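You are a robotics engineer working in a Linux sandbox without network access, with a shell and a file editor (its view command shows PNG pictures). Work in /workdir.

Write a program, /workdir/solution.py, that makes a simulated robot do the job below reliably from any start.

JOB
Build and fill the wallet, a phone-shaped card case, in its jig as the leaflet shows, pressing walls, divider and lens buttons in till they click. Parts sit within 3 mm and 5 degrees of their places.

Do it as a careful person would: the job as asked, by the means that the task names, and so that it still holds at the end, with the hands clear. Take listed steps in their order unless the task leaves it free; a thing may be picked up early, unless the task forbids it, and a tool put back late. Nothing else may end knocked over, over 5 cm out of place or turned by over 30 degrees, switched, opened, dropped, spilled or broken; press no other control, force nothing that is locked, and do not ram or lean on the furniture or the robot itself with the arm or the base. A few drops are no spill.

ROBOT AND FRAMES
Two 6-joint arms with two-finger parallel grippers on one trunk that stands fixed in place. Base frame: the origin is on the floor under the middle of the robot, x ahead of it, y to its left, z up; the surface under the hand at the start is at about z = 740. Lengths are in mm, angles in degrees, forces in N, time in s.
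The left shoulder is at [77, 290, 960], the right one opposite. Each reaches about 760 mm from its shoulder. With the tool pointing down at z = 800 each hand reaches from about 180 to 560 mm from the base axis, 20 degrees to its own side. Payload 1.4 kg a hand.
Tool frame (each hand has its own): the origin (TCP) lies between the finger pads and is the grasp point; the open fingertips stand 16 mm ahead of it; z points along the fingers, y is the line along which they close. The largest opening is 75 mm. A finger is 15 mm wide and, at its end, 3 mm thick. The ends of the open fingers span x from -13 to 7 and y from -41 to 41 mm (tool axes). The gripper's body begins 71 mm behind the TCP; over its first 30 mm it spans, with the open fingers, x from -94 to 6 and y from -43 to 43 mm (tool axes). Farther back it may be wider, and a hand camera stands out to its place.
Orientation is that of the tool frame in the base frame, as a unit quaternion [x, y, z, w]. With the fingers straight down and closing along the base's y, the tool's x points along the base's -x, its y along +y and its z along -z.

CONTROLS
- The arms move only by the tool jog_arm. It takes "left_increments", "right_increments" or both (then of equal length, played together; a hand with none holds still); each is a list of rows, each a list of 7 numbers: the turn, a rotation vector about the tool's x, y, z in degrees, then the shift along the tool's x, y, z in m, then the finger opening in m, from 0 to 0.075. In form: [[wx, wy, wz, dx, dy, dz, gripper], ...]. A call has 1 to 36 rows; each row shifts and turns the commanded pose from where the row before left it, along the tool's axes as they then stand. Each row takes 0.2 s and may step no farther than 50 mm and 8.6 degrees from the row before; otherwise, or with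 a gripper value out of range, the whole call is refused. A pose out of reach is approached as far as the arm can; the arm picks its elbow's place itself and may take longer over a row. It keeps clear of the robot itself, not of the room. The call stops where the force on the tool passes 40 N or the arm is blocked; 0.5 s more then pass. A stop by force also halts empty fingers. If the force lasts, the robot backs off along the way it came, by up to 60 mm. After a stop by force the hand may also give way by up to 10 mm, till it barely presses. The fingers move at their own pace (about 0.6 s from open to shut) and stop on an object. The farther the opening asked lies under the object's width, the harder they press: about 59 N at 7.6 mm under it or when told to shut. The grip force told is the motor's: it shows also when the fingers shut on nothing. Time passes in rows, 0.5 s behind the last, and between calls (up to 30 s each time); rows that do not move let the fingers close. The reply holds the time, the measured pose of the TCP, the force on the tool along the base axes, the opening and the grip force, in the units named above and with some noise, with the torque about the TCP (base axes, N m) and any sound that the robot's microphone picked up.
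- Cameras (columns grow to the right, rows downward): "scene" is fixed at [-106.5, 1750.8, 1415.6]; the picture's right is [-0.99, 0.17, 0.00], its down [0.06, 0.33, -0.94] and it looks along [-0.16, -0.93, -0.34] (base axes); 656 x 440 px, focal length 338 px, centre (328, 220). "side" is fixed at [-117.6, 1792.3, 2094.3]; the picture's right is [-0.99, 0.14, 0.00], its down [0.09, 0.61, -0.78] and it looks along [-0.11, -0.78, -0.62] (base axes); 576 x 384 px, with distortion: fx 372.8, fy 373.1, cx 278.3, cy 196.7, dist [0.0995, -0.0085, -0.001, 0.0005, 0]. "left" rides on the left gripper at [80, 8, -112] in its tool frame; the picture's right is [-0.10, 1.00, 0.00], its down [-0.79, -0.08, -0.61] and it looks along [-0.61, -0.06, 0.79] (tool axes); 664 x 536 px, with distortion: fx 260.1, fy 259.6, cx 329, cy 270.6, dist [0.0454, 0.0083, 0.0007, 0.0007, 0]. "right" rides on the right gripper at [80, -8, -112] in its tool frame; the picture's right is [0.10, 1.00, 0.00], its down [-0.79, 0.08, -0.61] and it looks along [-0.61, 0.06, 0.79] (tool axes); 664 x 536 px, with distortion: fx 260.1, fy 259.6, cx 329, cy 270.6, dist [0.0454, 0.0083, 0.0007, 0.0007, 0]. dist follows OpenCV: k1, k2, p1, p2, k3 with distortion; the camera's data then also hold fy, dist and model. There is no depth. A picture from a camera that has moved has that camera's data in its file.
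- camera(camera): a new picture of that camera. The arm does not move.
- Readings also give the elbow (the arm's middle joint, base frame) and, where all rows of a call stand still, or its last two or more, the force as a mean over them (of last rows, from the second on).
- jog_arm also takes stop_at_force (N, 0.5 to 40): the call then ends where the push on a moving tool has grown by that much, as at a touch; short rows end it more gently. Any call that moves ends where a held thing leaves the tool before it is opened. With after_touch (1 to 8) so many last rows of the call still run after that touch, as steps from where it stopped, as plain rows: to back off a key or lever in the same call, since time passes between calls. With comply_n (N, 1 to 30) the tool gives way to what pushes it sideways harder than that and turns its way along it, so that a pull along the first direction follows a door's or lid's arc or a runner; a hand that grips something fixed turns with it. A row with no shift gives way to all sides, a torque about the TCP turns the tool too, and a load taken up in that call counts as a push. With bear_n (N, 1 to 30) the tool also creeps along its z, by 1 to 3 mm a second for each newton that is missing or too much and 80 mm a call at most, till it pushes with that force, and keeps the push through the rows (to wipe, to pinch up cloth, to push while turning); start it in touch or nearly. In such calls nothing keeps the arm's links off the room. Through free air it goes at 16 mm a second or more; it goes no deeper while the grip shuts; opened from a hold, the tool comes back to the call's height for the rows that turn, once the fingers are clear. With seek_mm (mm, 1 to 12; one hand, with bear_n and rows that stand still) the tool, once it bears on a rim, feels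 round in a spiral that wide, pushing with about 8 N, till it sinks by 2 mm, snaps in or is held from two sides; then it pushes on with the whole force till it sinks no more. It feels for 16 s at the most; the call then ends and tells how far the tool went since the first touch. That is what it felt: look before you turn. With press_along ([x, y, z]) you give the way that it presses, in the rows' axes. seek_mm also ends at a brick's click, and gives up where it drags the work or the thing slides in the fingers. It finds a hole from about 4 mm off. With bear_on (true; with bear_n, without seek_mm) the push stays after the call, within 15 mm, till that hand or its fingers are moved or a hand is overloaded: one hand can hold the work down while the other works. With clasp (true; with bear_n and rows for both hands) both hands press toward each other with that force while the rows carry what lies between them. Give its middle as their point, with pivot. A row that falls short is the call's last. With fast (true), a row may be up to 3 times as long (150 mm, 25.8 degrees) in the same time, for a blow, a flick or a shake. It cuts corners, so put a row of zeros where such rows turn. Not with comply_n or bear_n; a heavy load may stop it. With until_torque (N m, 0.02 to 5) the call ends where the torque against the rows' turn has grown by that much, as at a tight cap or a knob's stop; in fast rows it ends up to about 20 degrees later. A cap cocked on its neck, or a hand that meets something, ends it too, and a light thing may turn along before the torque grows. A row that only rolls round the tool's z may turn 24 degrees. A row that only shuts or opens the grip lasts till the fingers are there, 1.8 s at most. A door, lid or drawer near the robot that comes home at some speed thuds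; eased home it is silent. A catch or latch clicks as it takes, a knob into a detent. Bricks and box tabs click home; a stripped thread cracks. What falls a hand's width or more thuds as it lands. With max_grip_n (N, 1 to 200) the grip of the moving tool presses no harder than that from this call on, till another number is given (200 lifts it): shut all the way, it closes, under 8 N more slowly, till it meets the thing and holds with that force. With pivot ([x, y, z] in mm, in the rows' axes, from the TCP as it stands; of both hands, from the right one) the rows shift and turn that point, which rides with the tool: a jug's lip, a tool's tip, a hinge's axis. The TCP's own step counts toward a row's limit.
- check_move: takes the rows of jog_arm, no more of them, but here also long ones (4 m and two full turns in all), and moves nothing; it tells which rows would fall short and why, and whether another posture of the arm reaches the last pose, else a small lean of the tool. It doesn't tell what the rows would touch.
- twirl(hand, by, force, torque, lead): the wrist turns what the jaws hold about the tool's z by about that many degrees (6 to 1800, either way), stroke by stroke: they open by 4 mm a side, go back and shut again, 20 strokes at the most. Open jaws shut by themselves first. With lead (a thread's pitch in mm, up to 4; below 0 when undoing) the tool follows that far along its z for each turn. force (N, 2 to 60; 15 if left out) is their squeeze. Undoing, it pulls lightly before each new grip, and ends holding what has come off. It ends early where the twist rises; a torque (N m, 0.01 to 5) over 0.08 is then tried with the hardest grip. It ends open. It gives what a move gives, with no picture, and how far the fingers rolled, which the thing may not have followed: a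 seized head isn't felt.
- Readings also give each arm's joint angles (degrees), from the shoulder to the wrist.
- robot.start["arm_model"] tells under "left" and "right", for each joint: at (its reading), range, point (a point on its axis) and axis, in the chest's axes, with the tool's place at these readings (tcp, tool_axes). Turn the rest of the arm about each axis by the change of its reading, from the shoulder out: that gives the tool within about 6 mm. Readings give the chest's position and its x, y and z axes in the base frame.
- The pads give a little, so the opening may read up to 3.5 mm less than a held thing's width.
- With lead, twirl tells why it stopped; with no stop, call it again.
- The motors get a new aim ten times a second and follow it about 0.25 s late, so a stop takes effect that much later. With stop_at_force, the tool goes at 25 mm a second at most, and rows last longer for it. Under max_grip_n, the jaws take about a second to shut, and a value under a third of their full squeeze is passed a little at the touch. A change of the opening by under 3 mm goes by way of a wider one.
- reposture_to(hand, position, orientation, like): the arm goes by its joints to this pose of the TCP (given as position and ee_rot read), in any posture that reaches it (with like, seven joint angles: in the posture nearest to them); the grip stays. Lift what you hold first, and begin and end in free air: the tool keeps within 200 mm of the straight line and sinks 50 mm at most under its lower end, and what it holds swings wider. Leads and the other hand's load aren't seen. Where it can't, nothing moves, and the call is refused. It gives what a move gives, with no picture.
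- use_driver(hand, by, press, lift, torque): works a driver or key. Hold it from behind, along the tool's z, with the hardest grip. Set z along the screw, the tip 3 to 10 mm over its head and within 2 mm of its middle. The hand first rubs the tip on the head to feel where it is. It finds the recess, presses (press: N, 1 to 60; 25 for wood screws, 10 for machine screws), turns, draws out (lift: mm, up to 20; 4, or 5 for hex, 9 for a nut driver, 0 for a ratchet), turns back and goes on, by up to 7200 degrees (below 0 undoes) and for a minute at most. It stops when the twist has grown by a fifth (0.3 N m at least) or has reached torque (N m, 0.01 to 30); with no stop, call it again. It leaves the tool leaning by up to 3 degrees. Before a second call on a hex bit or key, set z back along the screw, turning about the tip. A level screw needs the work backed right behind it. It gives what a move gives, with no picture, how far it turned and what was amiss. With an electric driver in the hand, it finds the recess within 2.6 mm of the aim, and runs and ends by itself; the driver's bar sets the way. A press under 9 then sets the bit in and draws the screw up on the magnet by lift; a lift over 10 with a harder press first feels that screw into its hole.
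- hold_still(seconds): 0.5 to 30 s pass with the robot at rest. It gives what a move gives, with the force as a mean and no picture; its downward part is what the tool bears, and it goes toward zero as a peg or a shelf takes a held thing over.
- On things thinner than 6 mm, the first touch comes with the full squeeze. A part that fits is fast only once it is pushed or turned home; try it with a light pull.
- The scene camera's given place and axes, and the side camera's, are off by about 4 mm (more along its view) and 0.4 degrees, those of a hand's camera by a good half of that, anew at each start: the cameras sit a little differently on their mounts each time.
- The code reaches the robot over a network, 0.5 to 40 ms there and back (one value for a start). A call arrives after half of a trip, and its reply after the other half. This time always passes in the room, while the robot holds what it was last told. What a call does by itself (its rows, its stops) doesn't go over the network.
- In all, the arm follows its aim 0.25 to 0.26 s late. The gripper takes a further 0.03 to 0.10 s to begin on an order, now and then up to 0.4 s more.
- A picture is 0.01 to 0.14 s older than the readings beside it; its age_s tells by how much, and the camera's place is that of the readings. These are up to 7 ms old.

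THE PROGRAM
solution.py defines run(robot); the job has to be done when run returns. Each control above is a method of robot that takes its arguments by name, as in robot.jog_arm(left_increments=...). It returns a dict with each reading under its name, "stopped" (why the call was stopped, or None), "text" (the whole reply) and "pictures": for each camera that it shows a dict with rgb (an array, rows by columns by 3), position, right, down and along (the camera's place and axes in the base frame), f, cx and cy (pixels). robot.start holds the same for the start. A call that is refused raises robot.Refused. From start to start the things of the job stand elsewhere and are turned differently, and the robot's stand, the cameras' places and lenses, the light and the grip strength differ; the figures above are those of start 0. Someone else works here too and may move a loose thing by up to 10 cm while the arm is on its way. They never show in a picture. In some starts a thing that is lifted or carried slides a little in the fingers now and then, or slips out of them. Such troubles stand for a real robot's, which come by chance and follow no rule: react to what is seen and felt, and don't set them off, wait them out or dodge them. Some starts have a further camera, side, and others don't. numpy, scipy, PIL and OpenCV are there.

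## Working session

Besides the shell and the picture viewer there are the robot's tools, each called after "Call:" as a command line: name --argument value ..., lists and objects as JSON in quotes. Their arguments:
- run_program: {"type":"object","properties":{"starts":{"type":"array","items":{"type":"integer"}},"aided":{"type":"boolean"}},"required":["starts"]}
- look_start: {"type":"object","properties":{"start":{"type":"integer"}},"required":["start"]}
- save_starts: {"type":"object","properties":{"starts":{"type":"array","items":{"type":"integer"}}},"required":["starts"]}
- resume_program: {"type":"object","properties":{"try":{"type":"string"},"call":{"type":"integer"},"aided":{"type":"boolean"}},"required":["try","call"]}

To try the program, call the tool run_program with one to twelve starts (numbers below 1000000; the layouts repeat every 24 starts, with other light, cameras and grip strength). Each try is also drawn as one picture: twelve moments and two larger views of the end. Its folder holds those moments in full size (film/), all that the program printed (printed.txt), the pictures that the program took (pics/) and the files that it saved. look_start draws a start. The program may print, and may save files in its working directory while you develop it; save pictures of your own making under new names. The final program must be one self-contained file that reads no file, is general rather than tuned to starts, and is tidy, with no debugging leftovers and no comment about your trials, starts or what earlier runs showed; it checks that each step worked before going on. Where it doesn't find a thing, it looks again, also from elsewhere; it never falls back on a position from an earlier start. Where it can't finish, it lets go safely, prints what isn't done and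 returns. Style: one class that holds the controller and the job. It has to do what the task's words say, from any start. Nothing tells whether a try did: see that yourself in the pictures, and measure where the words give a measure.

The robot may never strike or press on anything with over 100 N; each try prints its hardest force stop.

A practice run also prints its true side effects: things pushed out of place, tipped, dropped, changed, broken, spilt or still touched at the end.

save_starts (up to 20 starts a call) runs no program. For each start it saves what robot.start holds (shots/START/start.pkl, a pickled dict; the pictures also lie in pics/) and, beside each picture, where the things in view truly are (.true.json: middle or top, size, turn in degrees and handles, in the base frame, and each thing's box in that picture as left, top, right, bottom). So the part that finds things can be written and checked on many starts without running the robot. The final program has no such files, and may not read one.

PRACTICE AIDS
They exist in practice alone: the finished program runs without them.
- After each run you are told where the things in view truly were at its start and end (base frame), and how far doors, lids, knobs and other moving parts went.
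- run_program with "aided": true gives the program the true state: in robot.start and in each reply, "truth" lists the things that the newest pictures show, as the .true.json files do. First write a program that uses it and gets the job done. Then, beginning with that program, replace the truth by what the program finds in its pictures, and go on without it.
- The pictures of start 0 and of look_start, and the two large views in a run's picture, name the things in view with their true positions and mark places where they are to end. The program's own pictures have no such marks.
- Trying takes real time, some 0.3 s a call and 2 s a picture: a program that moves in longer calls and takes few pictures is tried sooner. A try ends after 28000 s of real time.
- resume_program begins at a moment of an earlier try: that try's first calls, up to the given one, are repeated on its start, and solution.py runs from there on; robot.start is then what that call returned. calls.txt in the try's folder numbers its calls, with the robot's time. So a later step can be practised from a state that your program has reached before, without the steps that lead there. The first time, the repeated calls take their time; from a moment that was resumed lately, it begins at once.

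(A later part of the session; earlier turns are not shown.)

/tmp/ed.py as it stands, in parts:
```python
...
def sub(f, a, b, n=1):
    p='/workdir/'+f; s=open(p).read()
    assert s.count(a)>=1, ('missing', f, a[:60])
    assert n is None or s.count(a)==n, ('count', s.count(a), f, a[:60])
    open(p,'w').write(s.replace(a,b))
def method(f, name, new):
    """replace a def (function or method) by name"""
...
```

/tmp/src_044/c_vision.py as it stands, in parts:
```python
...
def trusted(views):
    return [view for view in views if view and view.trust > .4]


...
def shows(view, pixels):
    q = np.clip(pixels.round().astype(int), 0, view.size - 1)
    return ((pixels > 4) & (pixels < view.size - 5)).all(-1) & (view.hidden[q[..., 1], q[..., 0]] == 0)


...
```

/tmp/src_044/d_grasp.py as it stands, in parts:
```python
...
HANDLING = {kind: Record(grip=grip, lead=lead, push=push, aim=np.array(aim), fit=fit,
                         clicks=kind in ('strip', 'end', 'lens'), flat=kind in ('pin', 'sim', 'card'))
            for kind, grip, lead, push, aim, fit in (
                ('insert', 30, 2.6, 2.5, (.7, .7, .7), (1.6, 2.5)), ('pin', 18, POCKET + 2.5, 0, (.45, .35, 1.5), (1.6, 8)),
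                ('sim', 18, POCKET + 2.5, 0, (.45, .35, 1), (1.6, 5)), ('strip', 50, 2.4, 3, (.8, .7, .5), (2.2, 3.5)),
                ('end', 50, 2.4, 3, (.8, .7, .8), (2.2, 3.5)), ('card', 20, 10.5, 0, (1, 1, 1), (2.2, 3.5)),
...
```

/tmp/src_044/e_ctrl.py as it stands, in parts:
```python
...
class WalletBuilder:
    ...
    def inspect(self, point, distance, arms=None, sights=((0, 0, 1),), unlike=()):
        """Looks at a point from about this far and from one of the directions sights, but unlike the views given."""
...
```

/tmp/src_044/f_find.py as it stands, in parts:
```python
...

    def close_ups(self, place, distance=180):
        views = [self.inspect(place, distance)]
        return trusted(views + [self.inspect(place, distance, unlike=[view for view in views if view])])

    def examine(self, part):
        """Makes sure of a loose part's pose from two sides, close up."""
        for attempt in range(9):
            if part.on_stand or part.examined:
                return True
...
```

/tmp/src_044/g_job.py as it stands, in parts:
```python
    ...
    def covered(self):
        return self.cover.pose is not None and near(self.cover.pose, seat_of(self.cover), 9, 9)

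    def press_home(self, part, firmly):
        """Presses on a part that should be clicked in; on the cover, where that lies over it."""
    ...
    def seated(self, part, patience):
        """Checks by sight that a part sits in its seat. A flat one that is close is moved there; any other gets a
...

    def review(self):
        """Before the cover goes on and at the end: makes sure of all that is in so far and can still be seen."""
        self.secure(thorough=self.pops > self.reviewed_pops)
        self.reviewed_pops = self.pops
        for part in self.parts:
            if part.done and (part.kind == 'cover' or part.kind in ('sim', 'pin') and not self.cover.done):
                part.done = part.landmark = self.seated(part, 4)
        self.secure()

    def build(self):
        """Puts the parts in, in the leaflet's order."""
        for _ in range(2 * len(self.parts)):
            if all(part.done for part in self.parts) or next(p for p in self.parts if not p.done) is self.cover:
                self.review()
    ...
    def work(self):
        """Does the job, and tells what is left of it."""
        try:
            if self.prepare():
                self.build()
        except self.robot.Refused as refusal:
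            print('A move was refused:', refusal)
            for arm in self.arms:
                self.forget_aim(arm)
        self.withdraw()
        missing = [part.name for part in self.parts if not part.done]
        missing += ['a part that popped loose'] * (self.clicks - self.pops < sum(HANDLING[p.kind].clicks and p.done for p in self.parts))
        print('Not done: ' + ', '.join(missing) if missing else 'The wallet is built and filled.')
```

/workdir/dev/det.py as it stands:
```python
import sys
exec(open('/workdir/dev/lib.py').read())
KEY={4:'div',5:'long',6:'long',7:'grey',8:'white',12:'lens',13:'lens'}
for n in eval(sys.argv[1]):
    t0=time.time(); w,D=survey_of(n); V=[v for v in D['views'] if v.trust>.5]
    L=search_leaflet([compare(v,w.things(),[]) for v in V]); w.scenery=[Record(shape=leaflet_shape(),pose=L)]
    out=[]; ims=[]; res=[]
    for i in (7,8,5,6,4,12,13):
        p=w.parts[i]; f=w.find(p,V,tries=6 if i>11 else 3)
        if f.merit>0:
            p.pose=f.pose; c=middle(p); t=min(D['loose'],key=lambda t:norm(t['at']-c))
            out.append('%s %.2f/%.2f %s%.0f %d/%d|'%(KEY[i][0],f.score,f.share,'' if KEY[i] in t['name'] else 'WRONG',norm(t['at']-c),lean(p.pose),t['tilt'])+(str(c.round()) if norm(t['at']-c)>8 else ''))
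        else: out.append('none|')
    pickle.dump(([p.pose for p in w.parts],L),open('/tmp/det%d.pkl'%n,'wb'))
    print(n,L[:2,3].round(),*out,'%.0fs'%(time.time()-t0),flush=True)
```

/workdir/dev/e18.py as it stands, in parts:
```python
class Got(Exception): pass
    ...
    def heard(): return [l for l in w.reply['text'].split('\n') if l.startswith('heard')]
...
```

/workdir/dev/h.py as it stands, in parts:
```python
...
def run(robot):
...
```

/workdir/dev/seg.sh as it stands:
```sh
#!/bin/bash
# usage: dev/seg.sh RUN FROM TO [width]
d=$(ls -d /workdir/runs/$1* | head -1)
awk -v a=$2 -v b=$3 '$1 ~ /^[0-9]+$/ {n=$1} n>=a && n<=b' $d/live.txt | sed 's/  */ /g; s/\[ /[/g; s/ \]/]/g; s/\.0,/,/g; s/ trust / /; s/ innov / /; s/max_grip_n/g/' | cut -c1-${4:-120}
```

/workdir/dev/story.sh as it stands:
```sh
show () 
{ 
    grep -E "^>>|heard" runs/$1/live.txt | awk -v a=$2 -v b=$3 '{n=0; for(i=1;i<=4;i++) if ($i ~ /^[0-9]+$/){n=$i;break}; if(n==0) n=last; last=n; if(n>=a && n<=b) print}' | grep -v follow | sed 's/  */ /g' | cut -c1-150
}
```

View /tmp/a.png

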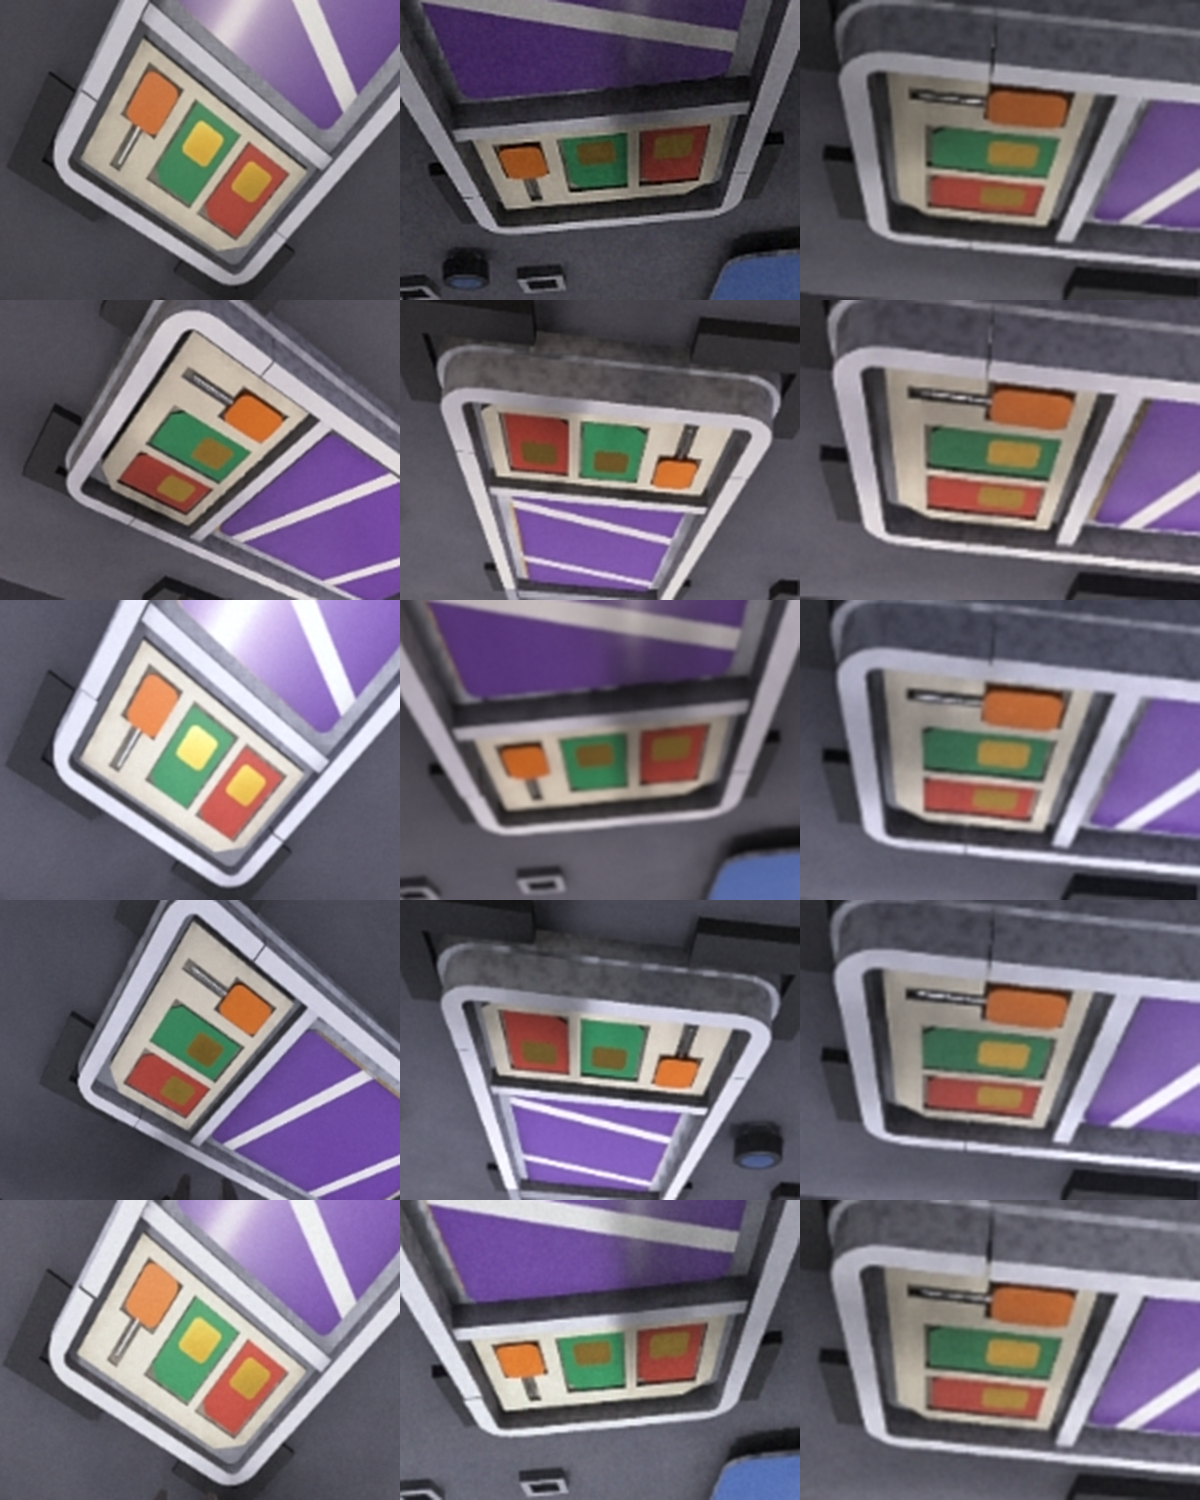

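```bash
cd /workdir; . dev/story.sh; show 044_start108 348 520 | cut -c1-120; echo; show 044_start105 303 410 | cut -c1-120
```

```text
>> DONE 348 near long wall clock 641.0
>> find 353 grey end wall 2 0.71/0.78 lean 5 [-90. 55. 755.] 
>> TAKE 353 grey end wall left cost 19.8 open 29 26 grip [0. 6.05 2.95] tilt 8 
>> measure 363 True changed [0. 0. 0. 0. 0. 0.]
>> took 363 True gap 16.0 [ 0.16 0. 0.94 0. 1.82 -0. ]
>> measure 368 True True False changed [0. 0. 0. 0. 0. 0.]
>> land 369 382 Fz 6.4 clicks 3 0 [-1.32 0.05 1.84]
>> at [-1.68 -0.04 2.29 -0.18 0.34 -0.12]
>> land 384 398 Fz 5.1 clicks 3 0 [-0.47 0.09 1.7 ]
>> at [-0.98 -0.44 2.21 -0.16 0.19 -0.01]
>> land 400 412 Fz 6.0 clicks 3 0 [-1.11 -0.48 1.46]
>> at [-0.89 -0.11 2.15 -0.17 0.19 -0.09]
>> land 414 427 Fz 5.1 clicks 3 0 [-0.61 0.28 1.07]
>> at [-1.45 -1.03 1.37 -0.07 0.18 0.24]
>> measure 433 True True True changed [0. 0. 0. 0. 0. 0.]
>> land 433 444 Fz 5.6 clicks 3 0 [-1.13 0.83 1.73]
>> at [-1.93 0.22 1.91 0.25 0.17 0.23]
>> land 446 462 Fz 5.0 clicks 3 0 [ 0.01 -0.49 1.69]
>> at [-0.58 -0.68 2. -0.39 0.13 -0.01]
>> land 464 478 Fz 5.3 clicks 3 0 [-0.61 -0.86 1.29]
>> at [-1.2 -1.03 1.84 -0.02 0.01 0.15]
>> land 480 498 Fz 6.3 clicks 3 0 [-1.34 -0.12 1.15]
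>> at [-1.88 -0.85 1.99 -0.31 0.23 0.23]
>> measure 504 True True True changed [ 0.85 -0.58 0.83 10.39 -0.73 -0.89]
517 jog l 5 tip [-70.23 0.56 762.7 ] F [-1.3 1.4 3. ] gap 15.7 53.2 heard: snap
>> land 504 517 Fz 3.0 clicks 4 0 [ 1.67 0.53 -2.61]
>> DONE 520 grey end wall clock 867.4

>> DONE 303 far long wall clock 557.6
>> find 307 near long wall 1 0.83/0.76 lean 1 [-343. -95. 765.] 
>> PARK 307 white end wall
>> find 311 white end wall 2 0.47/0.72 lean 6 [-46. -22. 757.] 
>> TAKE 311 white end wall left cost 16.9 open 19 13 grip [0. 0. 2.2] tilt 0 
>> measure 325 True changed [-0.74 0.13 -0. 0.12 -0. -0.02]
>> took 325 True gap 3.4 [-1.59 0.13 0.11 0.12 -0.31 -0.02]
>> measure 327 True changed [ 0.15 0.05 -0.01 0.04 0.11 -0.06]
>> land 327 331 Fz 3.6 clicks 2 0 [-0.2 -0.07 -0.54]
>> TAKE 334 near long wall left cost 9.8 open 17 13 grip [-8. 0. 2.2] tilt 30 
>> took 345 False gap 17.0 
>> find 349 near long wall 1 0.93/0.78 lean 4 [-344. -95. 768.] 
>> TAKE 349 near long wall left cost 9.8 open 17 13 grip [-8. 0. 2.2] tilt 30 
>> took 359 False gap 17.0 
>> find 363 near long wall 2 0.90/0.61 lean 7 [-340. -95. 750.] 
>> TAKE 363 near long wall left cost 9.0 open 17 13 grip [-8. 0. 2.2] tilt 30 
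>> measure 373 True changed [-0.61 0.09 -0.01 0.28 0.04 0.31]
>> took 373 True gap 3.2 [-1.28 0.09 0.46 0.28 0.14 0.31]
>> measure 379 True True False changed [-0.11 -0.22 -0.01 -0.14 0.03 -0.17]
>> land 380 391 Fz 3.7 clicks 2 0 [-0.17 -0.57 -1.54]
>> at [ 2.29 -1.42 -0.54 -0.08 0.11 0.03]
405 jog l 5 tip [ -7.72 -34.46 760.83] F [ 1.5 -0.5 3.4] gap 3.2 50.7 heard: snap
>> land 393 405 Fz 3.4 clicks 3 0 [ 0.3 -0.5 -2.93]
>> DONE 408 near long wall clock 735.5
```

```bash
cd /workdir; dev/seg.sh 044_start111 596 612 130 | sed 's/head pan.*\]//' ; dev/seg.sh 044_start111 706 714 130| sed 's/head pan.*\]//';  dev/seg.sh 044_start111 966 977 130| sed 's/head pan.*\]//'; grep -E "PRESS|heard" runs/044_start111/live.txt | awk '/PRESS/{printf "%s %s%s; ", $3,substr($4,1,1),substr($5,1,2)} /heard/{print $1,$NF}' | tail -14
```

```text
596 jog l 18 tip [-436.4 -120.8 949.38] F [1. -0.7 0.1] gap 9.6 0.0 
>> measure 596 True True False changed [0.05 -0.02 0.01 0.09 0.08 -0.07]
597 look r 0.81 [-0.06 -0.07 -0.06 -0.01 -0. 0.01]
 refit cover 1 share 0.86 n 444 moved [-0.01 -0.17 -0. 0. -0. -0.1]
>> follow 597 cover [0.71 -0.92 -0.05]
598 jog r 5 tip [55.82 13.76 787.63] F [0.6 -0.1 1.4] gap 15.4 34.3 
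599 jog r 5 tip [53.64 13.98 787.93] F [0.2 0.2 -0.2] gap 15.4 35.0 
600 jog r 5 tip [54.65 14.18 787.6] F [-1.2 -0.9 -0.1] gap 15.4 34.9 
601 jog r 5 tip [54.67 13.97 787.6] F [0.4 0.1 0.3] gap 15.4 34.9 
602 look r 0.82 [-0.64 -0.34 -0.01 -0.03 0.08 0.12]
603 jog r 5 tip [54.76 14.35 787.93] F [0.1 0.2 -0.5] gap 15.4 34.8 
604 look r 0.82 [0.3 0.1 -0.1 0. 0. -0.09]
 converge True 7 1.02
605 jog r 5 tip [57.14 10.08 779.95] F [1.5 0.8 0.9] gap 15.4 34.4 
>> land 597 605 Fz 0.9 clicks 8 3 [-1.64 -0.35 -2.16]
606 look r 0.80 [0.08 0.73 0.92 0.13 -0.05 -0.01]
>> at [-0.89 -0.44 -1.24 0.09 0.35 0.]
 refit cover 1 share 0.81 n 372 moved [0.06 -0.22 0. 0. 0. -0.12]
>> follow 606 cover [0.77 -1.14 -0.17]
607 jog r 2 tip [56.55 10.06 780.3] F [1.2 0.8 2.1] gap 15.4 34.7 
608 jog r 2 tip [56.48 9.2 779.58] F [2.7 1.4 3.1] gap 15.4 34.7 heard: pop
609 jog r 2 tip [56.88 8.17 776.78] F [3. 1.5 3.] gap 15.4 35.0 heard: pop, snap
610 jog r 2 tip [56.44 11.69 779.68] F [0.8 -0.6 0.1] gap 15.4 34.8 
611 jog r 1 tip [56.26 11.8 779.5] F [0.1 -0.1 -1.] gap 26.4 0.2 
612 jog r 7 tip [55.31 12.05 805.37] F [0.5 -0.7 -1.3] gap 26.4 0.1 
>> DONE 612 far lens clock 1071.0
>> PRESS 612 white end wall
706 jog r 27 tip [54.8 9.2 794.03] F [0.4 -0.2 0.9] gap 0.0 41.3 
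707 look r 0.82 [-0.05 1.33 1.35 0.22 0.1 -0.38]
708 jog r 5 tip [55.53 10.79 787.14] F [-0.4 -0.4 0.6] gap 0.0 42.2 
709 jog r 5 tip [54.83 13.14 788.17] F [1.1 -0.1 0.3] gap 0.0 41.5 
710 look r 0.85 [0.47 -0.06 -0.3 -0.02 0.01 0.]
 converge True 3 0.62
711 jog r 5 tip [56.9 9.47 779.27] F [-0.9 0.4 3.4] gap 0.0 41.6 
>> land 707 711 Fz 3.4 clicks 10 5 [1.2 -0.94 -1.45]
712 jog r 2 tip [57.06 9.25 779.12] F [0.3 -0.6 4.6] gap 0.0 41.7 
713 jog r 2 tip [57.58 9.02 778.54] F [0.2 -0.8 5.9] gap 0.0 41.2 heard: pop
714 jog r 2 tip [57.39 8.71 778.12] F [0.3 0.6 6.3] gap 0.0 41.5 
966 jog r 2 tip [1.49 35.03 767.16] F [-1. -1.1 2.9] gap 0.9 0.1 
967 jog r 7 tip [0.79 35.24 791.3] F [0.3 0.8 -1.3] gap 0.9 0.1 
>> PRESS 967 near lens
968 jog r 9 tip [57.39 -14.95 793.14] F [-1.4 -1.2 1.4] gap 0.9 0.0 
969 look r 0.69 [-0.34 -0.03 -0.16 0.12 0.09 0.02]
970 jog r 5 tip [55.31 -9.7 789.85] F [-0.1 0.2 -0.2] gap 0.9 0.0 
971 look r 0.68 [-0.53 -0.46 0. 0.01 0.05 0.15]
 converge True 2 0.75
972 jog r 5 tip [57.78 -14.6 779.14] F [-3.1 0.4 3.2] gap 0.9 0.2 heard: pop
>> land 969 972 Fz 3.2 clicks 15 10 [1.5 0.82 -1.57]
973 jog r 2 tip [57.83 -15.11 779.02] F [-0.5 1.2 4.2] gap 0.9 0.1 
974 jog r 2 tip [57.3 -15.13 778.5] F [-0.4 -0.8 6.7] gap 0.9 0.1 
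975 jog r 2 tip [57.28 -15.47 778.03] F [-1. 0.7 7.9] gap 0.9 0.5 heard: snap
976 jog r 2 tip [57.23 -14.35 780.02] F [-1. -0.7 1.7] gap 0.9 0.1 heard: snap
977 jog r 7 tip [56.06 -12.43 805.3] F [1. -0.2 -1.6] gap 0.9 0.1 
>> REVIEW 977
>> PRESS 977 white end wall
612 wen; 620 snap
622 gen; 632 nlo; 641 flo; 650 fle; 659 wen; 669 gen; 680 nlo; 691 flo; 704 fle; 713 pop
716 wen; 721 snap
723 gen; 733 nlo; 740 flo; 751 wen; 762 gen; 774 nlo; 784 flo; 795 fle; 804 pop
807 wen; 812 snap
816 gen; 824 nlo; 831 flo; 838 fle; 871 pop
874 snap
877 wen; 882 snap
884 gen; 891 nlo; 899 flo; 906 nle; 913 fle; 921 wen; 931 gen; 944 nlo; 953 pop
954 snap
956 flo; 967 nle; 972 pop
975 snap
976 snap
977 wen; 985 gen; 994 nlo; 1004 flo; 1012 nle; 1019 fle; 
```

```bash
cd /workdir; f(){ dev/seg.sh $1 $2 $3 130 | sed 's/head pan.*\]//' | grep -E "jog|PRESS" | tail -${4:-6}; echo; }; f 044_start119 650 655; f 044_start119 708 715 4; f 044_start105 702 706 4;  f 044_start105 742 748 4; f 044_start108 703 706 4; f 044_start108 738 745 4; f 044_start111 950 955 5; for r in 042_start110 044_start105 044_start108 044_start119 040_start2 037_start8; do grep -E "PRESS|heard|DONE.*cover" runs/$r/live.txt | awk '/DONE/{on=1} !on{next} /PRESS/{printf "%s%s ", substr($4,1,1),substr($5,1,2)} /heard/{sub(/.*heard: /,""); printf "[%s] ",$0} END{print ""}'; done
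```

```text
651 jog l 5 tip [56.55 -13.34 777.14] F [-2.5 2.8 3.9] gap 15.5 33.4 
653 jog l 2 tip [55.9 -11.62 777.41] F [-0.2 0.9 4.6] gap 15.5 33.3 heard: pop
654 jog l 2 tip [56.52 -12.02 777.03] F [-0.3 1.1 7.6] gap 15.5 33.9 
655 jog l 2 tip [56.28 -11.83 776.66] F [0.5 -0.6 8.9] gap 15.5 33.9 

710 jog r 18 tip [55.12 -14.92 790.04] F [-0.2 -0.3 -0.4] gap 0.0 41.0 
712 jog r 5 tip [53.38 -12.61 786.26] F [-1.2 -1.7 0.] gap 0.0 41.4 
714 jog r 5 tip [55. -13.53 780.05] F [-1.8 -0.9 3.5] gap 0.0 41.5 heard: snap
715 jog r 2 tip [54.59 -13.35 780.46] F [-1.4 -1.1 0.7] gap 0.0 41.4 

702 jog r 5 tip [55.34 -7.76 790.46] F [0.3 0.4 -0.3] gap 15.3 29.1 
704 jog r 5 tip [58.1 -11.36 775.49] F [1.1 1.3 4.2] gap 15.3 29.8 heard: snap, pop
705 jog r 2 tip [58.51 -10.73 776.4] F [-0.5 -1.3 -0.3] gap 15.3 30.2 
706 jog r 1 tip [58.3 -10.61 776.3] F [0.9 0.4 0.1] gap 26.4 0.0 

743 jog r 19 tip [58.25 -8.49 793.87] F [1.7 1.2 0.5] gap 0.0 6.9 
745 jog r 5 tip [56.82 -7.68 788.08] F [-3.4 -2.6 -0.8] gap 0.0 6.8 
747 jog r 5 tip [58. -9.6 781.14] F [-2.6 -1.5 1.8] gap 0.0 6.8 heard: snap
748 jog r 2 tip [58.3 -9.01 782.] F [-1.4 0. 1.4] gap 0.0 6.9 

703 jog r 2 tip [57.19 11.33 772.96] F [0.4 -0.2 4.8] gap 15.7 31.7 
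704 jog r 2 tip [57.66 10.64 772.74] F [-1.4 -0.1 6.2] gap 15.5 31.7 heard: snap
705 jog r 2 tip [56.16 11.47 774.32] F [-1.8 -1.3 0.8] gap 15.5 31.6 heard: pop, pop
706 jog r 1 tip [56.5 11.15 774.47] F [0.9 0.9 0.2] gap 25.6 0.1 heard: snap

741 jog r 5 tip [53.36 13.1 787.69] F [-2.6 -0.8 0.1] gap 0.0 44.3 
742 jog r 5 tip [53.67 13.63 786.97] F [0.9 0.2 0.4] gap 0.0 45.1 
744 jog r 5 tip [54.87 10.44 779.69] F [-0.5 -0.3 3.1] gap 0.0 44.4 heard: snap
745 jog r 2 tip [54.44 9.42 780.51] F [-2.1 -1.2 -0.3] gap 0.0 44.7 

950 jog r 5 tip [-2.36 -29.15 776.92] F [0.5 1.3 -0.3] gap 0.9 0.0 
951 jog r 5 tip [-1.63 -28.53 777.16] F [1.1 1. -1.2] gap 0.9 0.1 
953 jog r 5 tip [1.32 -34.98 766.45] F [-0.5 -0.7 3.7] gap 0.9 0.3 heard: pop
954 jog r 2 tip [1.58 -35.27 765.91] F [-0.8 -0.2 5.1] gap 0.9 0.1 heard: snap
955 jog r 2 tip [1.43 -34.5 766.97] F [0. -0.6 1.8] gap 0.9 0.1 

[snap] [snap, pop] wen [snap] wen gen nlo flo nle [pop] fle wen [snap] 
[snap] [snap, pop] wen gen nlo flo nle [snap] wen gen nlo flo nle fle 
[snap] [pop, pop] [snap] wen gen nlo flo fle [snap] [snap] wen [snap] gen nlo flo nle fle 
[snap] [pop] [snap] wen gen nlo flo nle [snap] wen gen nlo flo nle fle 
[pop] [snap] wen gen nlo flo fle [snap, pop] wen [snap] [pop] [snap] wen [snap] wen gen nlo flo nle fle [pop] [snap] 
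[snap, pop] wen [snap] [pop] [snap] wen gen nlo flo nle [snap, pop] [snap] wen gen nlo flo nle fle 
```

```bash
cd /workdir; cat > /tmp/e1.py <<'E'
exec(open('dev/ed.py').read())
method('src/g_job.py','secure','''    def fastened(self):
        """The parts that were clicked in, from the wallet's sim end on; the lenses last."""
        return sorted([part for part in self.parts if part.done and HANDLING[part.kind].clicks],
                      key=lambda part: (part.kind == 'lens', -part.seat[0, 3]))

    def loosened(self):
        """How many of those have popped loose and not clicked again. A click too many answers a pop that wasn't heard."""
        self.clicks = min(self.clicks, self.pops + len(self.fastened()))
        return self.pops + len(self.fastened()) - self.clicks

    def secure(self):
        """A clicked part pops loose at a light knock from the side. For each pop, the parts are pressed till one clicks
        again; where none does, they are looked at, and one that is out of its seat is to be put in anew."""
        for attempt, part in itertools.product(range(5), self.fastened()):
            if not self.loosened():
                return
            if attempt == 2 and (part.kind == 'lens' or not self.covered()):
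                part.done = part.landmark = self.seated(part, 0)
            elif part.done:
                self.press_home(part, attempt % 2)
''')
method('src/g_job.py','review','''    def review(self):
        """Before the cover goes on and at the end: makes sure of all that is in so far and can still be seen. Two pops
        may be heard as one, so after any pop all clicked parts are pressed once more."""
        for _ in range(3):
            popped, self.reviewed_pops = self.pops > self.reviewed_pops, self.pops
            for part in self.fastened()[::-1] if popped else ():
                self.press_home(part, False)
                self.secure()
        for part in self.parts:
            if part.done and (part.kind == 'cover' or part.kind in ('sim', 'pin') and not self.cover.done):
                part.done = part.landmark = self.seated(part, 4)
        self.secure()
''')
sub('src/g_job.py','''        missing = [part.name for part in self.parts if not part.done]
        missing += ['a part that popped loose'] * (self.clicks - self.pops < sum(HANDLING[p.kind].clicks and p.done for p in self.parts))
''','''        missing = [part.name for part in self.parts if not part.done] + ['a part that popped loose'] * self.loosened()
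''')
method('src/f_find.py','close_ups','''    def close_ups(self, place, distance=180):
        """Two views of a place from different sides; from farther off where too little of the board shows."""
        views = []
        for farther in (1, 1, 1.25, 1.5):
            if len(trusted(views)) < 2:
                views.append(self.inspect(place, distance * farther, unlike=[view for view in views if view]))
        return trusted(views)
''')
E
python3 /tmp/e1.py; . dev/story.sh; show 044_start111 397 477 | cut -c1-130; show 044_start119 579 612 | cut -c1-130;  show 044_start119 253 288 | cut -c1-130; show 044_start105 440 452
```

```text
>> sight 397 [-0.56 0.43 -0.01 0.03 -0.04 0.01] 
>> DONE 397 yellow card clock 727.9
>> TAKE 397 purple card right cost 2.5 open 67 60 grip [0. 0. 0.1] tilt 0 
>> measure 408 True changed [ 0.02 -0.03 -0.12 -0.19 0.04 -0.22]
>> took 408 True gap 53.1 [ 0.08 -0.03 -2.54 -0.19 0.1 -0.22]
>> LOSE 409 purple card
>> measure 410 False True False changed [0. 0. 0. 0. 0. 0.]
>> find 416 purple card 2 0.93/0.95 lean 3 [205. 15. 759.] 
>> find 420 purple card 2 0.92/0.95 lean 5 [205. 15. 759.] 
>> TAKE 420 purple card right cost 3.3 open 67 60 grip [0. 0. 0.1] tilt 0 
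>> land 424 428 Fz 2.2 clicks 7 2 [ 1.3 3.88 -1.85]
>> took 430 False gap 72.2 
>> find 434 purple card 2 0.80/0.93 lean 6 [205. 15. 754.] 
>> TAKE 434 purple card right cost 16.6 open 61 60 grip [-15. 0. 0.1] tilt 8 
>> land 438 442 Fz 5.0 clicks 7 2 [ 1.07 -0.67 0.23]
>> took 444 False gap 51.3 
>> find 448 purple card 2 0.90/0.81 lean 5 [205. 11. 760.] 
>> TAKE 448 purple card right cost 2.6 open 67 60 grip [0. 0. 0.1] tilt 0 
>> land 452 455 Fz 1.7 clicks 7 2 [ 1.62 2.98 -3.16]
>> measure 459 True changed [-0.88 0.13 0.04 0.46 0.24 -0.15]
>> took 459 True gap 53.1 [ 0.37 0.13 -3.49 0.46 0.42 -0.15]
>> measure 464 True True False changed [-0.29 -0.04 3.58 -0.79 5.67 0.32]
>> hover 465 471 True [ 1.04 0.76 11.62 0.38 0.35 -0.17]
>> sight 477 [ 1.13 1.06 0.27 0.2 0.06 -0.15] 
>> DONE 477 purple card clock 862.4
>> REVIEW 477
>> PRESS 477 white end wall
>> sight 579 [ 0.05 0. -0.19 -0.04 -0.07 -0.02] 
>> DONE 579 cover clock 1188.7
>> find 584 far lens 2 0.47/0.72 lean 90 [ 111. -142. 748.] 
>> PARK 584 far lens
>> RUB 584 far lens [-11.89 32.92]
>> land 586 589 Fz 4.6 clicks 6 1 [ 1.96 1.68 -0.83]
>> find 596 far lens 2 0.76/0.77 lean 48 [ 115. -134. 748.] 
>> TAKE 596 far lens right cost 13.8 open 31 26 grip [0. 0. 2.] tilt 45 
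>> measure 606 True changed [0.26 0.11 0. 0.02 0.01 0.02]
>> took 606 True gap 15.3 [2.9 0.11 0.39 0.02 0.73 0.02]
>> measure 611 True True False changed [-0.1 -0.09 0.01 -0.05 0. -0.04]
>> land 612 621 Fz 3.7 clicks 7 1 [ 1.29 -0.28 -3.97]
>> sight 253 [-0.8 0.45 -0.15 -0.17 0.37 1.94] 
>> DONE 253 eject pin clock 565.1
>> find 258 divider 2 0.81/0.86 lean 4 [-107. 150. 744.] 
>> TAKE 258 divider left cost 13.9 open 19 8 grip [0. 0. 2.2] tilt 0 
>> took 267 False gap 19.0 
>> find 272 divider 2 0.94/0.78 lean 95 [-106. 159. 743.] 
>> TAKE 272 divider left cost 35.3 open 14 8 grip [-24. 1.5 3. ] tilt 0 H
>> measure 287 True changed [-0.28 -0.16 -0. 0.02 0.03 0.3 ]
>> took 287 True gap 5.4 [ 0.61 -0.16 0.89 0.02 0.01 0.3 ]
>> HANDOVER 287
>> DONE 440 grey end wall clock 789.7
>> find 444 white end wall 2 0.02/0.14 lean 167 [-171. -158. 754.] 
>> LOSE 444 white end wall
>> find 448 white end wall 2 0.84/0.59 lean 3 [-194. -190. 745.] 
>> find 452 white end wall 2 0.81/0.54 lean 6 [-194. -189. 744.] 
>> TAKE 452 white end wall right cost 12.7 open 17 13 grip [0. 0. 4.] tilt 30 
```

```bash
cd /workdir; free -m | head -2; python3 - <<'E'
import subprocess,resource,time
t=time.time(); r=subprocess.run(['python3','dev/det.py','[8]'],capture_output=True,text=True); print(r.stdout[-300:],r.stderr[-300:]); print(resource.getrusage(resource.RUSAGE_CHILDREN).ru_maxrss/1024,time.time()-t)
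E
df -h /workdir | tail -1; du -sh runs/044_start105 runs
```

```text
               total        used        free      shared  buff/cache   available
Mem:            3984         368        3478          13         390        3616
8 [-51. 193.] g 0.94/0.84 0 4/5| w 0.85/0.72 1 8/6| l 0.92/0.86 3 31/0| l 0.83/0.87 1 12/1| d 0.79/0.90 2 17/17| l 0.73/0.63 1 0/0| l 0.38/0.77 129 129/63|[249. -65. 746.] 64s
 
354.21484375 64.30435609817505
/dev/vda        252G  9.2G   72G  12% /
197M	runs/044_start105
7.0G	runs
```

Call:
run_program --starts '[100,107,133,96,97,116,117,112]'

```text
start 100: the program ran to its end; ended at 1648 s after 964 calls; force stops 0; side effects: none; picture: runs/045_start100/film.png
truly, at the start (base frame, mm): sim pocket insert middle [609.0, -95.0, 759.0], turned 0.0 degrees; red sim card middle [437.0, -40.0, 756.0], turned -90.0 degrees; green sim card middle [437.0, -95.0, 756.0], turned -90.0 degrees; orange eject pin middle [437.0, -153.0, 757.0], turned -90.0 degrees; yellow travel card middle [433.0, -345.0, 756.0], turned -90.0 degrees; purple travel card middle [513.0, -345.0, 756.0], turned -90.0 degrees; blue wallet cover middle [605.0, -298.0, 761.0], turned -90.0 degrees; long wall strip middle [412.0, 41.0, 753.0], turned -167.0 degrees; long wall strip middle [363.0, -62.0, 750.0], turned -165.0 degrees; white end wall middle [544.0, 134.0, 757.0], turned -145.0 degrees; grey end wall middle [575.0, 226.0, 751.0], turned -169.0 degrees; divider strip middle [560.0, -125.0, 758.0], turned 15.0 degrees; black lens button middle [457.0, -461.0, 745.0], turned 114.0 degrees; black lens button middle [673.0, 19.0, 745.0], turned 76.0 degrees; slotted wallet back middle [525.0, -95.0, 751.0], turned -90.0 degrees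; wallet parts board middle [525.0, -95.0, 748.0], turned -90.0 degrees
truly, at the end (base frame, mm): sim pocket insert middle [525.0, -149.0, 754.0], turned -90.0 degrees; yellow travel card middle [526.0, -78.0, 754.0], turned -90.0 degrees; purple travel card middle [526.0, -78.0, 755.0], turned -90.0 degrees; blue wallet cover middle [526.0, -95.0, 765.0], turned -90.0 degrees; long wall strip middle [560.0, -95.0, 756.0], turned -90.0 degrees; long wall strip middle [491.0, -95.0, 756.0], turned 90.0 degrees; white end wall middle [526.0, -162.0, 756.0], turned -90.0 degrees; grey end wall middle [526.0, -28.0, 756.0], turned -90.0 degrees; black lens button middle [514.0, -151.0, 771.0], turned 144.0 degrees; black lens button middle [538.0, -150.0, 771.0], turned 62.0 degrees; wallet parts board middle [525.0, -95.0, 748.0], turned -90.0 degrees; slotted wallet back middle [526.0, -95.0, 751.0], turned -90.0 degrees
The wallet is built and filled.
calls 964 real 1767 s in calls 1385 s

start 107: the program ran to its end; ended at 1646 s after 880 calls; force stops 0; side effects: none; picture: runs/045_start107/film.png
truly, at the start (base frame, mm): sim pocket insert middle [559.0, 55.0, 759.0], turned 0.0 degrees; red sim card middle [387.0, 110.0, 756.0], turned -90.0 degrees; green sim card middle [387.0, 55.0, 756.0], turned -90.0 degrees; orange eject pin middle [387.0, -2.0, 757.0], turned -90.0 degrees; yellow travel card middle [383.0, -195.0, 756.0], turned -90.0 degrees; purple travel card middle [463.0, -195.0, 756.0], turned -90.0 degrees; blue wallet cover middle [555.0, -148.0, 761.0], turned -90.0 degrees; long wall strip middle [580.0, 299.0, 751.0], turned 98.0 degrees; long wall strip middle [422.0, -37.0, 751.0], turned 92.0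 degrees; white end wall middle [342.0, 357.0, 748.0], turned -146.0 degrees; grey end wall middle [447.0, 377.0, 750.0], turned -154.0 degrees; divider strip middle [298.0, 145.0, 744.0], turned -140.0 degrees; black lens button middle [560.0, 136.0, 754.0], turned -169.0 degrees; black lens button middle [607.0, 2.0, 748.0], turned -162.0 degrees; slotted wallet back middle [475.0, 55.0, 751.0], turned -90.0 degrees; wallet parts board middle [475.0, 55.0, 748.0], turned -90.0 degrees
truly, at the end (base frame, mm): sim pocket insert middle [475.0, 1.0, 754.0], turned -90.0 degrees; purple travel card middle [476.0, 71.0, 755.0], turned -90.0 degrees; blue wallet cover middle [475.0, 55.0, 765.0], turned -90.0 degrees; long wall strip middle [509.0, 55.0, 756.0], turned 89.0 degrees; long wall strip middle [440.0, 55.0, 756.0], turned 90.0 degrees; white end wall middle [475.0, -12.0, 756.0], turned -90.0 degrees; grey end wall middle [475.0, 122.0, 756.0], turned -90.0 degrees; black lens button middle [486.0, -1.0, 771.0], turned 176.0 degrees; black lens button middle [462.0, -1.0, 771.0], turned 159.0 degrees; slotted wallet back middle [475.0, 55.0, 751.0], turned -90.0 degrees; wallet parts board middle [475.0, 55.0, 748.0], turned -90.0 degrees
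The wallet is built and filled.
calls 880 real 1819 s in calls 1373 s

start 133: the program ran to its end; ended at 1906 s after 1047 calls; force stops 0; side effects: none; picture: runs/045_start133/film.png
truly, at the start (base frame, mm): sim pocket insert middle [459.0, 55.0, 759.0], turned 0.0 degrees; red sim card middle [287.0, 110.0, 756.0], turned -90.0 degrees; green sim card middle [287.0, 55.0, 756.0], turned -90.0 degrees; orange eject pin middle [287.0, -3.0, 757.0], turned -90.0 degrees; yellow travel card middle [283.0, -195.0, 756.0], turned -90.0 degrees; purple travel card middle [363.0, -195.0, 756.0], turned -90.0 degrees; blue wallet cover middle [455.0, -148.0, 761.0], turned -90.0 degrees; long wall strip middle [525.0, 278.0, 742.0], turned -79.0 degrees; long wall strip middle [402.0, 109.0, 759.0], turned -109.0 degrees; white end wall middle [240.0, 393.0, 744.0], turned 119.0 degrees; grey end wall middle [414.0, 282.0, 756.0], turned 1.0 degrees; divider strip middle [359.0, 2.0, 755.0], turned 140.0 degrees; black lens button middle [211.0, 135.0, 745.0], turned 94.0 degrees; black lens button middle [185.0, 66.0, 745.0], turned -106.0 degrees; slotted wallet back middle [375.0, 55.0, 751.0], turned -90.0 degrees; wallet parts board middle [375.0, 55.0, 748.0], turned -90.0 degrees
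truly, at the end (base frame, mm): sim pocket insert middle [375.0, 1.0, 754.0], turned -90.0 degrees; yellow travel card middle [375.0, 73.0, 754.0], turned -90.0 degrees; purple travel card middle [375.0, 72.0, 755.0], turned -90.0 degrees; blue wallet cover middle [374.0, 55.0, 765.0], turned -90.0 degrees; long wall strip middle [409.0, 55.0, 756.0], turned 90.0 degrees; long wall strip middle [340.0, 55.0, 756.0], turned -90.0 degrees; white end wall middle [374.0, -12.0, 756.0], turned -90.0 degrees; grey end wall middle [374.0, 123.0, 756.0], turned -90.0 degrees; black lens button middle [386.0, -1.0, 771.0], turned -101.0 degrees; black lens button middle [362.0, -1.0, 771.0], turned 163.0 degrees; slotted wallet back middle [374.0, 55.0, 751.0], turned -90.0 degrees; wallet parts board middle [375.0, 55.0, 748.0], turned -90.0 degrees
The wallet is built and filled.
calls 1047 real 2086 s in calls 1567 s

start 96: the program ran to its end; ended at 1756 s after 970 calls; force stops 0; side effects: none; picture: runs/045_start96/film.png
truly, at the start (base frame, mm): sim pocket insert middle [609.0, 55.0, 759.0], turned 0.0 degrees; red sim card middle [437.0, 110.0, 756.0], turned -90.0 degrees; green sim card middle [437.0, 55.0, 756.0], turned -90.0 degrees; orange eject pin middle [437.0, -2.0, 757.0], turned -90.0 degrees; yellow travel card middle [433.0, -195.0, 756.0], turned -90.0 degrees; purple travel card middle [513.0, -195.0, 756.0], turned -90.0 degrees; blue wallet cover middle [605.0, -148.0, 761.0], turned -90.0 degrees; long wall strip middle [405.0, 284.0, 754.0], turned -141.0 degrees; long wall strip middle [543.0, -10.0, 757.0], turned 52.0 degrees; white end wall middle [486.0, 387.0, 750.0], turned 121.0 degrees; grey end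 wall middle [597.0, 148.0, 754.0], turned -73.0 degrees; divider strip middle [411.0, 195.0, 754.0], turned -36.0 degrees; black lens button middle [325.0, -185.0, 745.0], turned 103.0 degrees; black lens button middle [352.0, -83.0, 745.0], turned 85.0 degrees; slotted wallet back middle [525.0, 55.0, 751.0], turned -90.0 degrees; wallet parts board middle [525.0, 55.0, 748.0], turned -90.0 degrees
truly, at the end (base frame, mm): sim pocket insert middle [525.0, 1.0, 754.0], turned -90.0 degrees; yellow travel card middle [526.0, 72.0, 754.0], turned -90.0 degrees; purple travel card middle [525.0, 72.0, 755.0], turned -91.0 degrees; blue wallet cover middle [525.0, 55.0, 765.0], turned -90.0 degrees; long wall strip middle [559.0, 55.0, 756.0], turned -90.0 degrees; long wall strip middle [491.0, 55.0, 756.0], turned -90.0 degrees; white end wall middle [525.0, -12.0, 756.0], turned -90.0 degrees; grey end wall middle [525.0, 122.0, 756.0], turned -90.0 degrees; black lens button middle [513.0, -1.0, 771.0], turned 114.0 degrees; black lens button middle [537.0, -2.0, 771.0], turned 84.0 degrees; slotted wallet back middle [525.0, 55.0, 751.0], turned -90.0 degrees
The wallet is built and filled.
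calls 970 real 1936 s in calls 1434 s

start 97: the program ran to its end; ended at 1472 s after 830 calls; force stops 0; side effects: none; picture: runs/045_start97/film.png
truly, at the start (base frame, mm): sim pocket insert middle [509.0, -95.0, 759.0], turned 0.0 degrees; red sim card middle [337.0, -40.0, 756.0], turned -90.0 degrees; green sim card middle [337.0, -95.0, 756.0], turned -90.0 degrees; orange eject pin middle [337.0, -153.0, 757.0], turned -90.0 degrees; yellow travel card middle [333.0, -345.0, 756.0], turned -90.0 degrees; purple travel card middle [413.0, -345.0, 756.0], turned -90.0 degrees; blue wallet cover middle [505.0, -298.0, 761.0], turned -90.0 degrees; long wall strip middle [451.0, -126.0, 759.0], turned -76.0 degrees; long wall strip middle [465.0, 21.0, 754.0], turned -91.0 degrees; white end wall middle [540.0, 150.0, 755.0], turned 132.0 degrees; grey end wall middle [547.0, -21.0, 753.0], turned 97.0 degrees; divider strip middle [404.0, 38.0, 753.0], turned 54.0 degrees; black lens button middle [404.0, -191.0, 754.0], turned -107.0 degrees; black lens button middle [352.0, -270.0, 754.0], turned -46.0 degrees; slotted wallet back middle [425.0, -95.0, 751.0], turned -90.0 degrees; wallet parts board middle [425.0, -95.0, 748.0], turned -90.0 degrees
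truly, at the end (base frame, mm): sim pocket insert middle [425.0, -149.0, 754.0], turned -90.0 degrees; yellow travel card middle [425.0, -78.0, 754.0], turned -90.0 degrees; purple travel card middle [425.0, -78.0, 755.0], turned -90.0 degrees; blue wallet cover middle [424.0, -95.0, 765.0], turned -90.0 degrees; long wall strip middle [390.0, -95.0, 756.0], turned 90.0 degrees; long wall strip middle [459.0, -95.0, 756.0], turned 90.0 degrees; white end wall middle [425.0, -162.0, 756.0], turned -90.0 degrees; grey end wall middle [425.0, -28.0, 756.0], turned -91.0 degrees; black lens button middle [436.0, -151.0, 771.0], turned 89.0 degrees; black lens button middle [412.0, -151.0, 771.0], turned -15.0 degrees; wallet parts board middle [425.0, -95.0, 748.0], turned -90.0 degrees; slotted wallet back middle [425.0, -95.0, 751.0], turned -90.0 degrees
The wallet is built and filled.
calls 830 real 1710 s in calls 1272 s

start 116: the program ran to its end; ended at 1466 s after 759 calls; force stops 0; side effects: none; picture: runs/045_start116/film.png
truly, at the start (base frame, mm): sim pocket insert middle [609.0, 55.0, 759.0], turned 0.0 degrees; red sim card middle [437.0, 110.0, 756.0], turned -90.0 degrees; green sim card middle [437.0, 55.0, 756.0], turned -90.0 degrees; orange eject pin middle [437.0, -3.0, 757.0], turned -90.0 degrees; yellow travel card middle [433.0, -195.0, 756.0], turned -90.0 degrees; purple travel card middle [513.0, -195.0, 756.0], turned -90.0 degrees; blue wallet cover middle [605.0, -148.0, 761.0], turned -90.0 degrees; long wall strip middle [481.0, 140.0, 755.0], turned -111.0 degrees; long wall strip middle [526.0, 309.0, 751.0], turned 89.0 degrees; white end wall middle [512.0, 8.0, 758.0], turned 3.0 degrees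; grey end wall middle [583.0, 194.0, 755.0], turned 122.0 degrees; divider strip middle [344.0, 133.0, 744.0], turned 153.0 degrees; black lens button middle [351.0, 4.0, 745.0], turned -149.0 degrees; black lens button middle [357.0, -49.0, 745.0], turned -3.0 degrees; slotted wallet back middle [525.0, 55.0, 751.0], turned -90.0 degrees; wallet parts board middle [525.0, 55.0, 748.0], turned -90.0 degrees
truly, at the end (base frame, mm): sim pocket insert middle [503.0, -6.0, 754.0], turned -91.0 degrees; yellow travel card middle [504.0, 64.0, 754.0], turned -91.0 degrees; purple travel card middle [504.0, 64.0, 755.0], turned -91.0 degrees; blue wallet cover middle [503.0, 47.0, 765.0], turned -91.0 degrees; long wall strip middle [469.0, 48.0, 756.0], turned 89.0 degrees; long wall strip middle [538.0, 47.0, 756.0], turned 89.0 degrees; white end wall middle [502.0, -20.0, 756.0], turned -91.0 degrees; grey end wall middle [505.0, 115.0, 756.0], turned -91.0 degrees; black lens button middle [490.0, -8.0, 771.0], turned -148.0 degrees; black lens button middle [514.0, -9.0, 771.0], turned -148.0 degrees; slotted wallet back middle [504.0, 47.0, 751.0], turned -91.0 degrees; wallet parts board middle [504.0, 48.0, 748.0], turned -91.0 degrees
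The wallet is built and filled.
calls 759 real 1589 s in calls 1188 s

start 117: the program ran to its end; ended at 2518 s after 1497 calls; force stops 0; side effects: none; picture: runs/045_start117/film.png
truly, at the start (base frame, mm): sim pocket insert middle [559.0, -45.0, 759.0], turned 0.0 degrees; red sim card middle [387.0, 10.0, 756.0], turned -90.0 degrees; green sim card middle [387.0, -45.0, 756.0], turned -90.0 degrees; orange eject pin middle [387.0, -103.0, 757.0], turned -90.0 degrees; yellow travel card middle [383.0, -295.0, 756.0], turned -90.0 degrees; purple travel card middle [463.0, -295.0, 756.0], turned -90.0 degrees; blue wallet cover middle [555.0, -248.0, 761.0], turned -90.0 degrees; long wall strip middle [394.0, 324.0, 745.0], turned -130.0 degrees; long wall strip middle [285.0, 190.0, 745.0], turned -95.0 degrees; white end wall middle [588.0, 166.0, 755.0], turned -16.0 degrees; grey end wall middle [581.0, 24.0, 753.0], turned -93.0 degrees; divider strip middle [513.0, 157.0, 751.0], turned -8.0 degrees; black lens button middle [508.0, -130.0, 758.0], turned -112.0 degrees; black lens button middle [379.0, 89.0, 754.0], turned 163.0 degrees; slotted wallet back middle [475.0, -45.0, 751.0], turned -90.0 degrees; wallet parts board middle [475.0, -45.0, 748.0], turned -90.0 degrees
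truly, at the end (base frame, mm): sim pocket insert middle [474.0, -100.0, 754.0], turned -90.0 degrees; red sim card middle [492.0, -98.0, 756.0], turned -90.0 degrees; green sim card middle [472.0, -99.0, 756.0], turned -90.0 degrees; yellow travel card middle [475.0, -28.0, 754.0], turned -90.0 degrees; purple travel card middle [474.0, -29.0, 755.0], turned -90.0 degrees; blue wallet cover middle [475.0, -45.0, 765.0], turned -90.0 degrees; long wall strip middle [509.0, -45.0, 756.0], turned 90.0 degrees; long wall strip middle [440.0, -45.0, 756.0], turned -90.0 degrees; white end wall middle [475.0, -113.0, 756.0], turned -90.0 degrees; grey end wall middle [475.0, 22.0, 756.0], turned -90.0 degrees; divider strip middle [475.0, -76.0, 755.0], turned 90.0 degrees; black lens button middle [462.0, -101.0, 771.0], turned -97.0 degrees; black lens button middle [486.0, -102.0, 771.0], turned -2.0 degrees; wallet parts board middle [475.0, -45.0, 748.0], turned -90.0 degrees; slotted wallet back middle [475.0, -45.0, 751.0], turned -90.0 degrees
The wallet is built and filled.
calls 1497 real 2508 s in calls 2014 s

start 112: the program ran to its end; ended at 1171 s after 633 calls; force stops 0; side effects: none; picture: runs/045_start112/film.png
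truly, at the start (base frame, mm): sim pocket insert middle [459.0, 105.0, 759.0], turned 0.0 degrees; red sim card middle [287.0, 160.0, 756.0], turned -90.0 degrees; green sim card middle [287.0, 105.0, 756.0], turned -90.0 degrees; orange eject pin middle [287.0, 47.0, 757.0], turned -90.0 degrees; yellow travel card middle [283.0, -145.0, 756.0], turned -90.0 degrees; purple travel card middle [363.0, -145.0, 756.0], turned -90.0 degrees; blue wallet cover middle [455.0, -98.0, 761.0], turned -90.0 degrees; long wall strip middle [195.0, 378.0, 745.0], turned -122.0 degrees; long wall strip middle [226.0, 57.0, 748.0], turned -127.0 degrees; white end wall middle [388.0, 217.0, 753.0], turned -78.0 degrees; grey end wall middle [344.0, 405.0, 753.0], turned -26.0 degrees; divider strip middle [470.0, 164.0, 753.0], turned -84.0 degrees; black lens button middle [318.0, -6.0, 754.0], turned -72.0 degrees; black lens button middle [318.0, 206.0, 754.0], turned -176.0 degrees; slotted wallet back middle [375.0, 105.0, 751.0], turned -90.0 degrees; wallet parts board middle [375.0, 105.0, 748.0], turned -90.0 degrees
truly, at the end (base frame, mm): sim pocket insert middle [375.0, 51.0, 754.0], turned -90.0 degrees; yellow travel card middle [375.0, 122.0, 754.0], turned -90.0 degrees; purple travel card middle [375.0, 121.0, 755.0], turned -90.0 degrees; blue wallet cover middle [375.0, 106.0, 765.0], turned -90.0 degrees; long wall strip middle [341.0, 105.0, 756.0], turned 90.0 degrees; long wall strip middle [409.0, 105.0, 756.0], turned 90.0 degrees; white end wall middle [375.0, 38.0, 756.0], turned -90.0 degrees; grey end wall middle [375.0, 172.0, 756.0], turned -90.0 degrees; black lens button middle [387.0, 50.0, 771.0], turned 138.0 degrees; black lens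 button middle [363.0, 50.0, 771.0], turned 154.0 degrees; slotted wallet back middle [375.0, 105.0, 751.0], turned -90.0 degrees; wallet parts board middle [375.0, 105.0, 748.0], turned -90.0 degrees; wallet leaflet middle [667.0, 200.0, 873.0], turned -85.0 degrees
The wallet is built and filled.
calls 633 real 1339 s in calls 956 s
```

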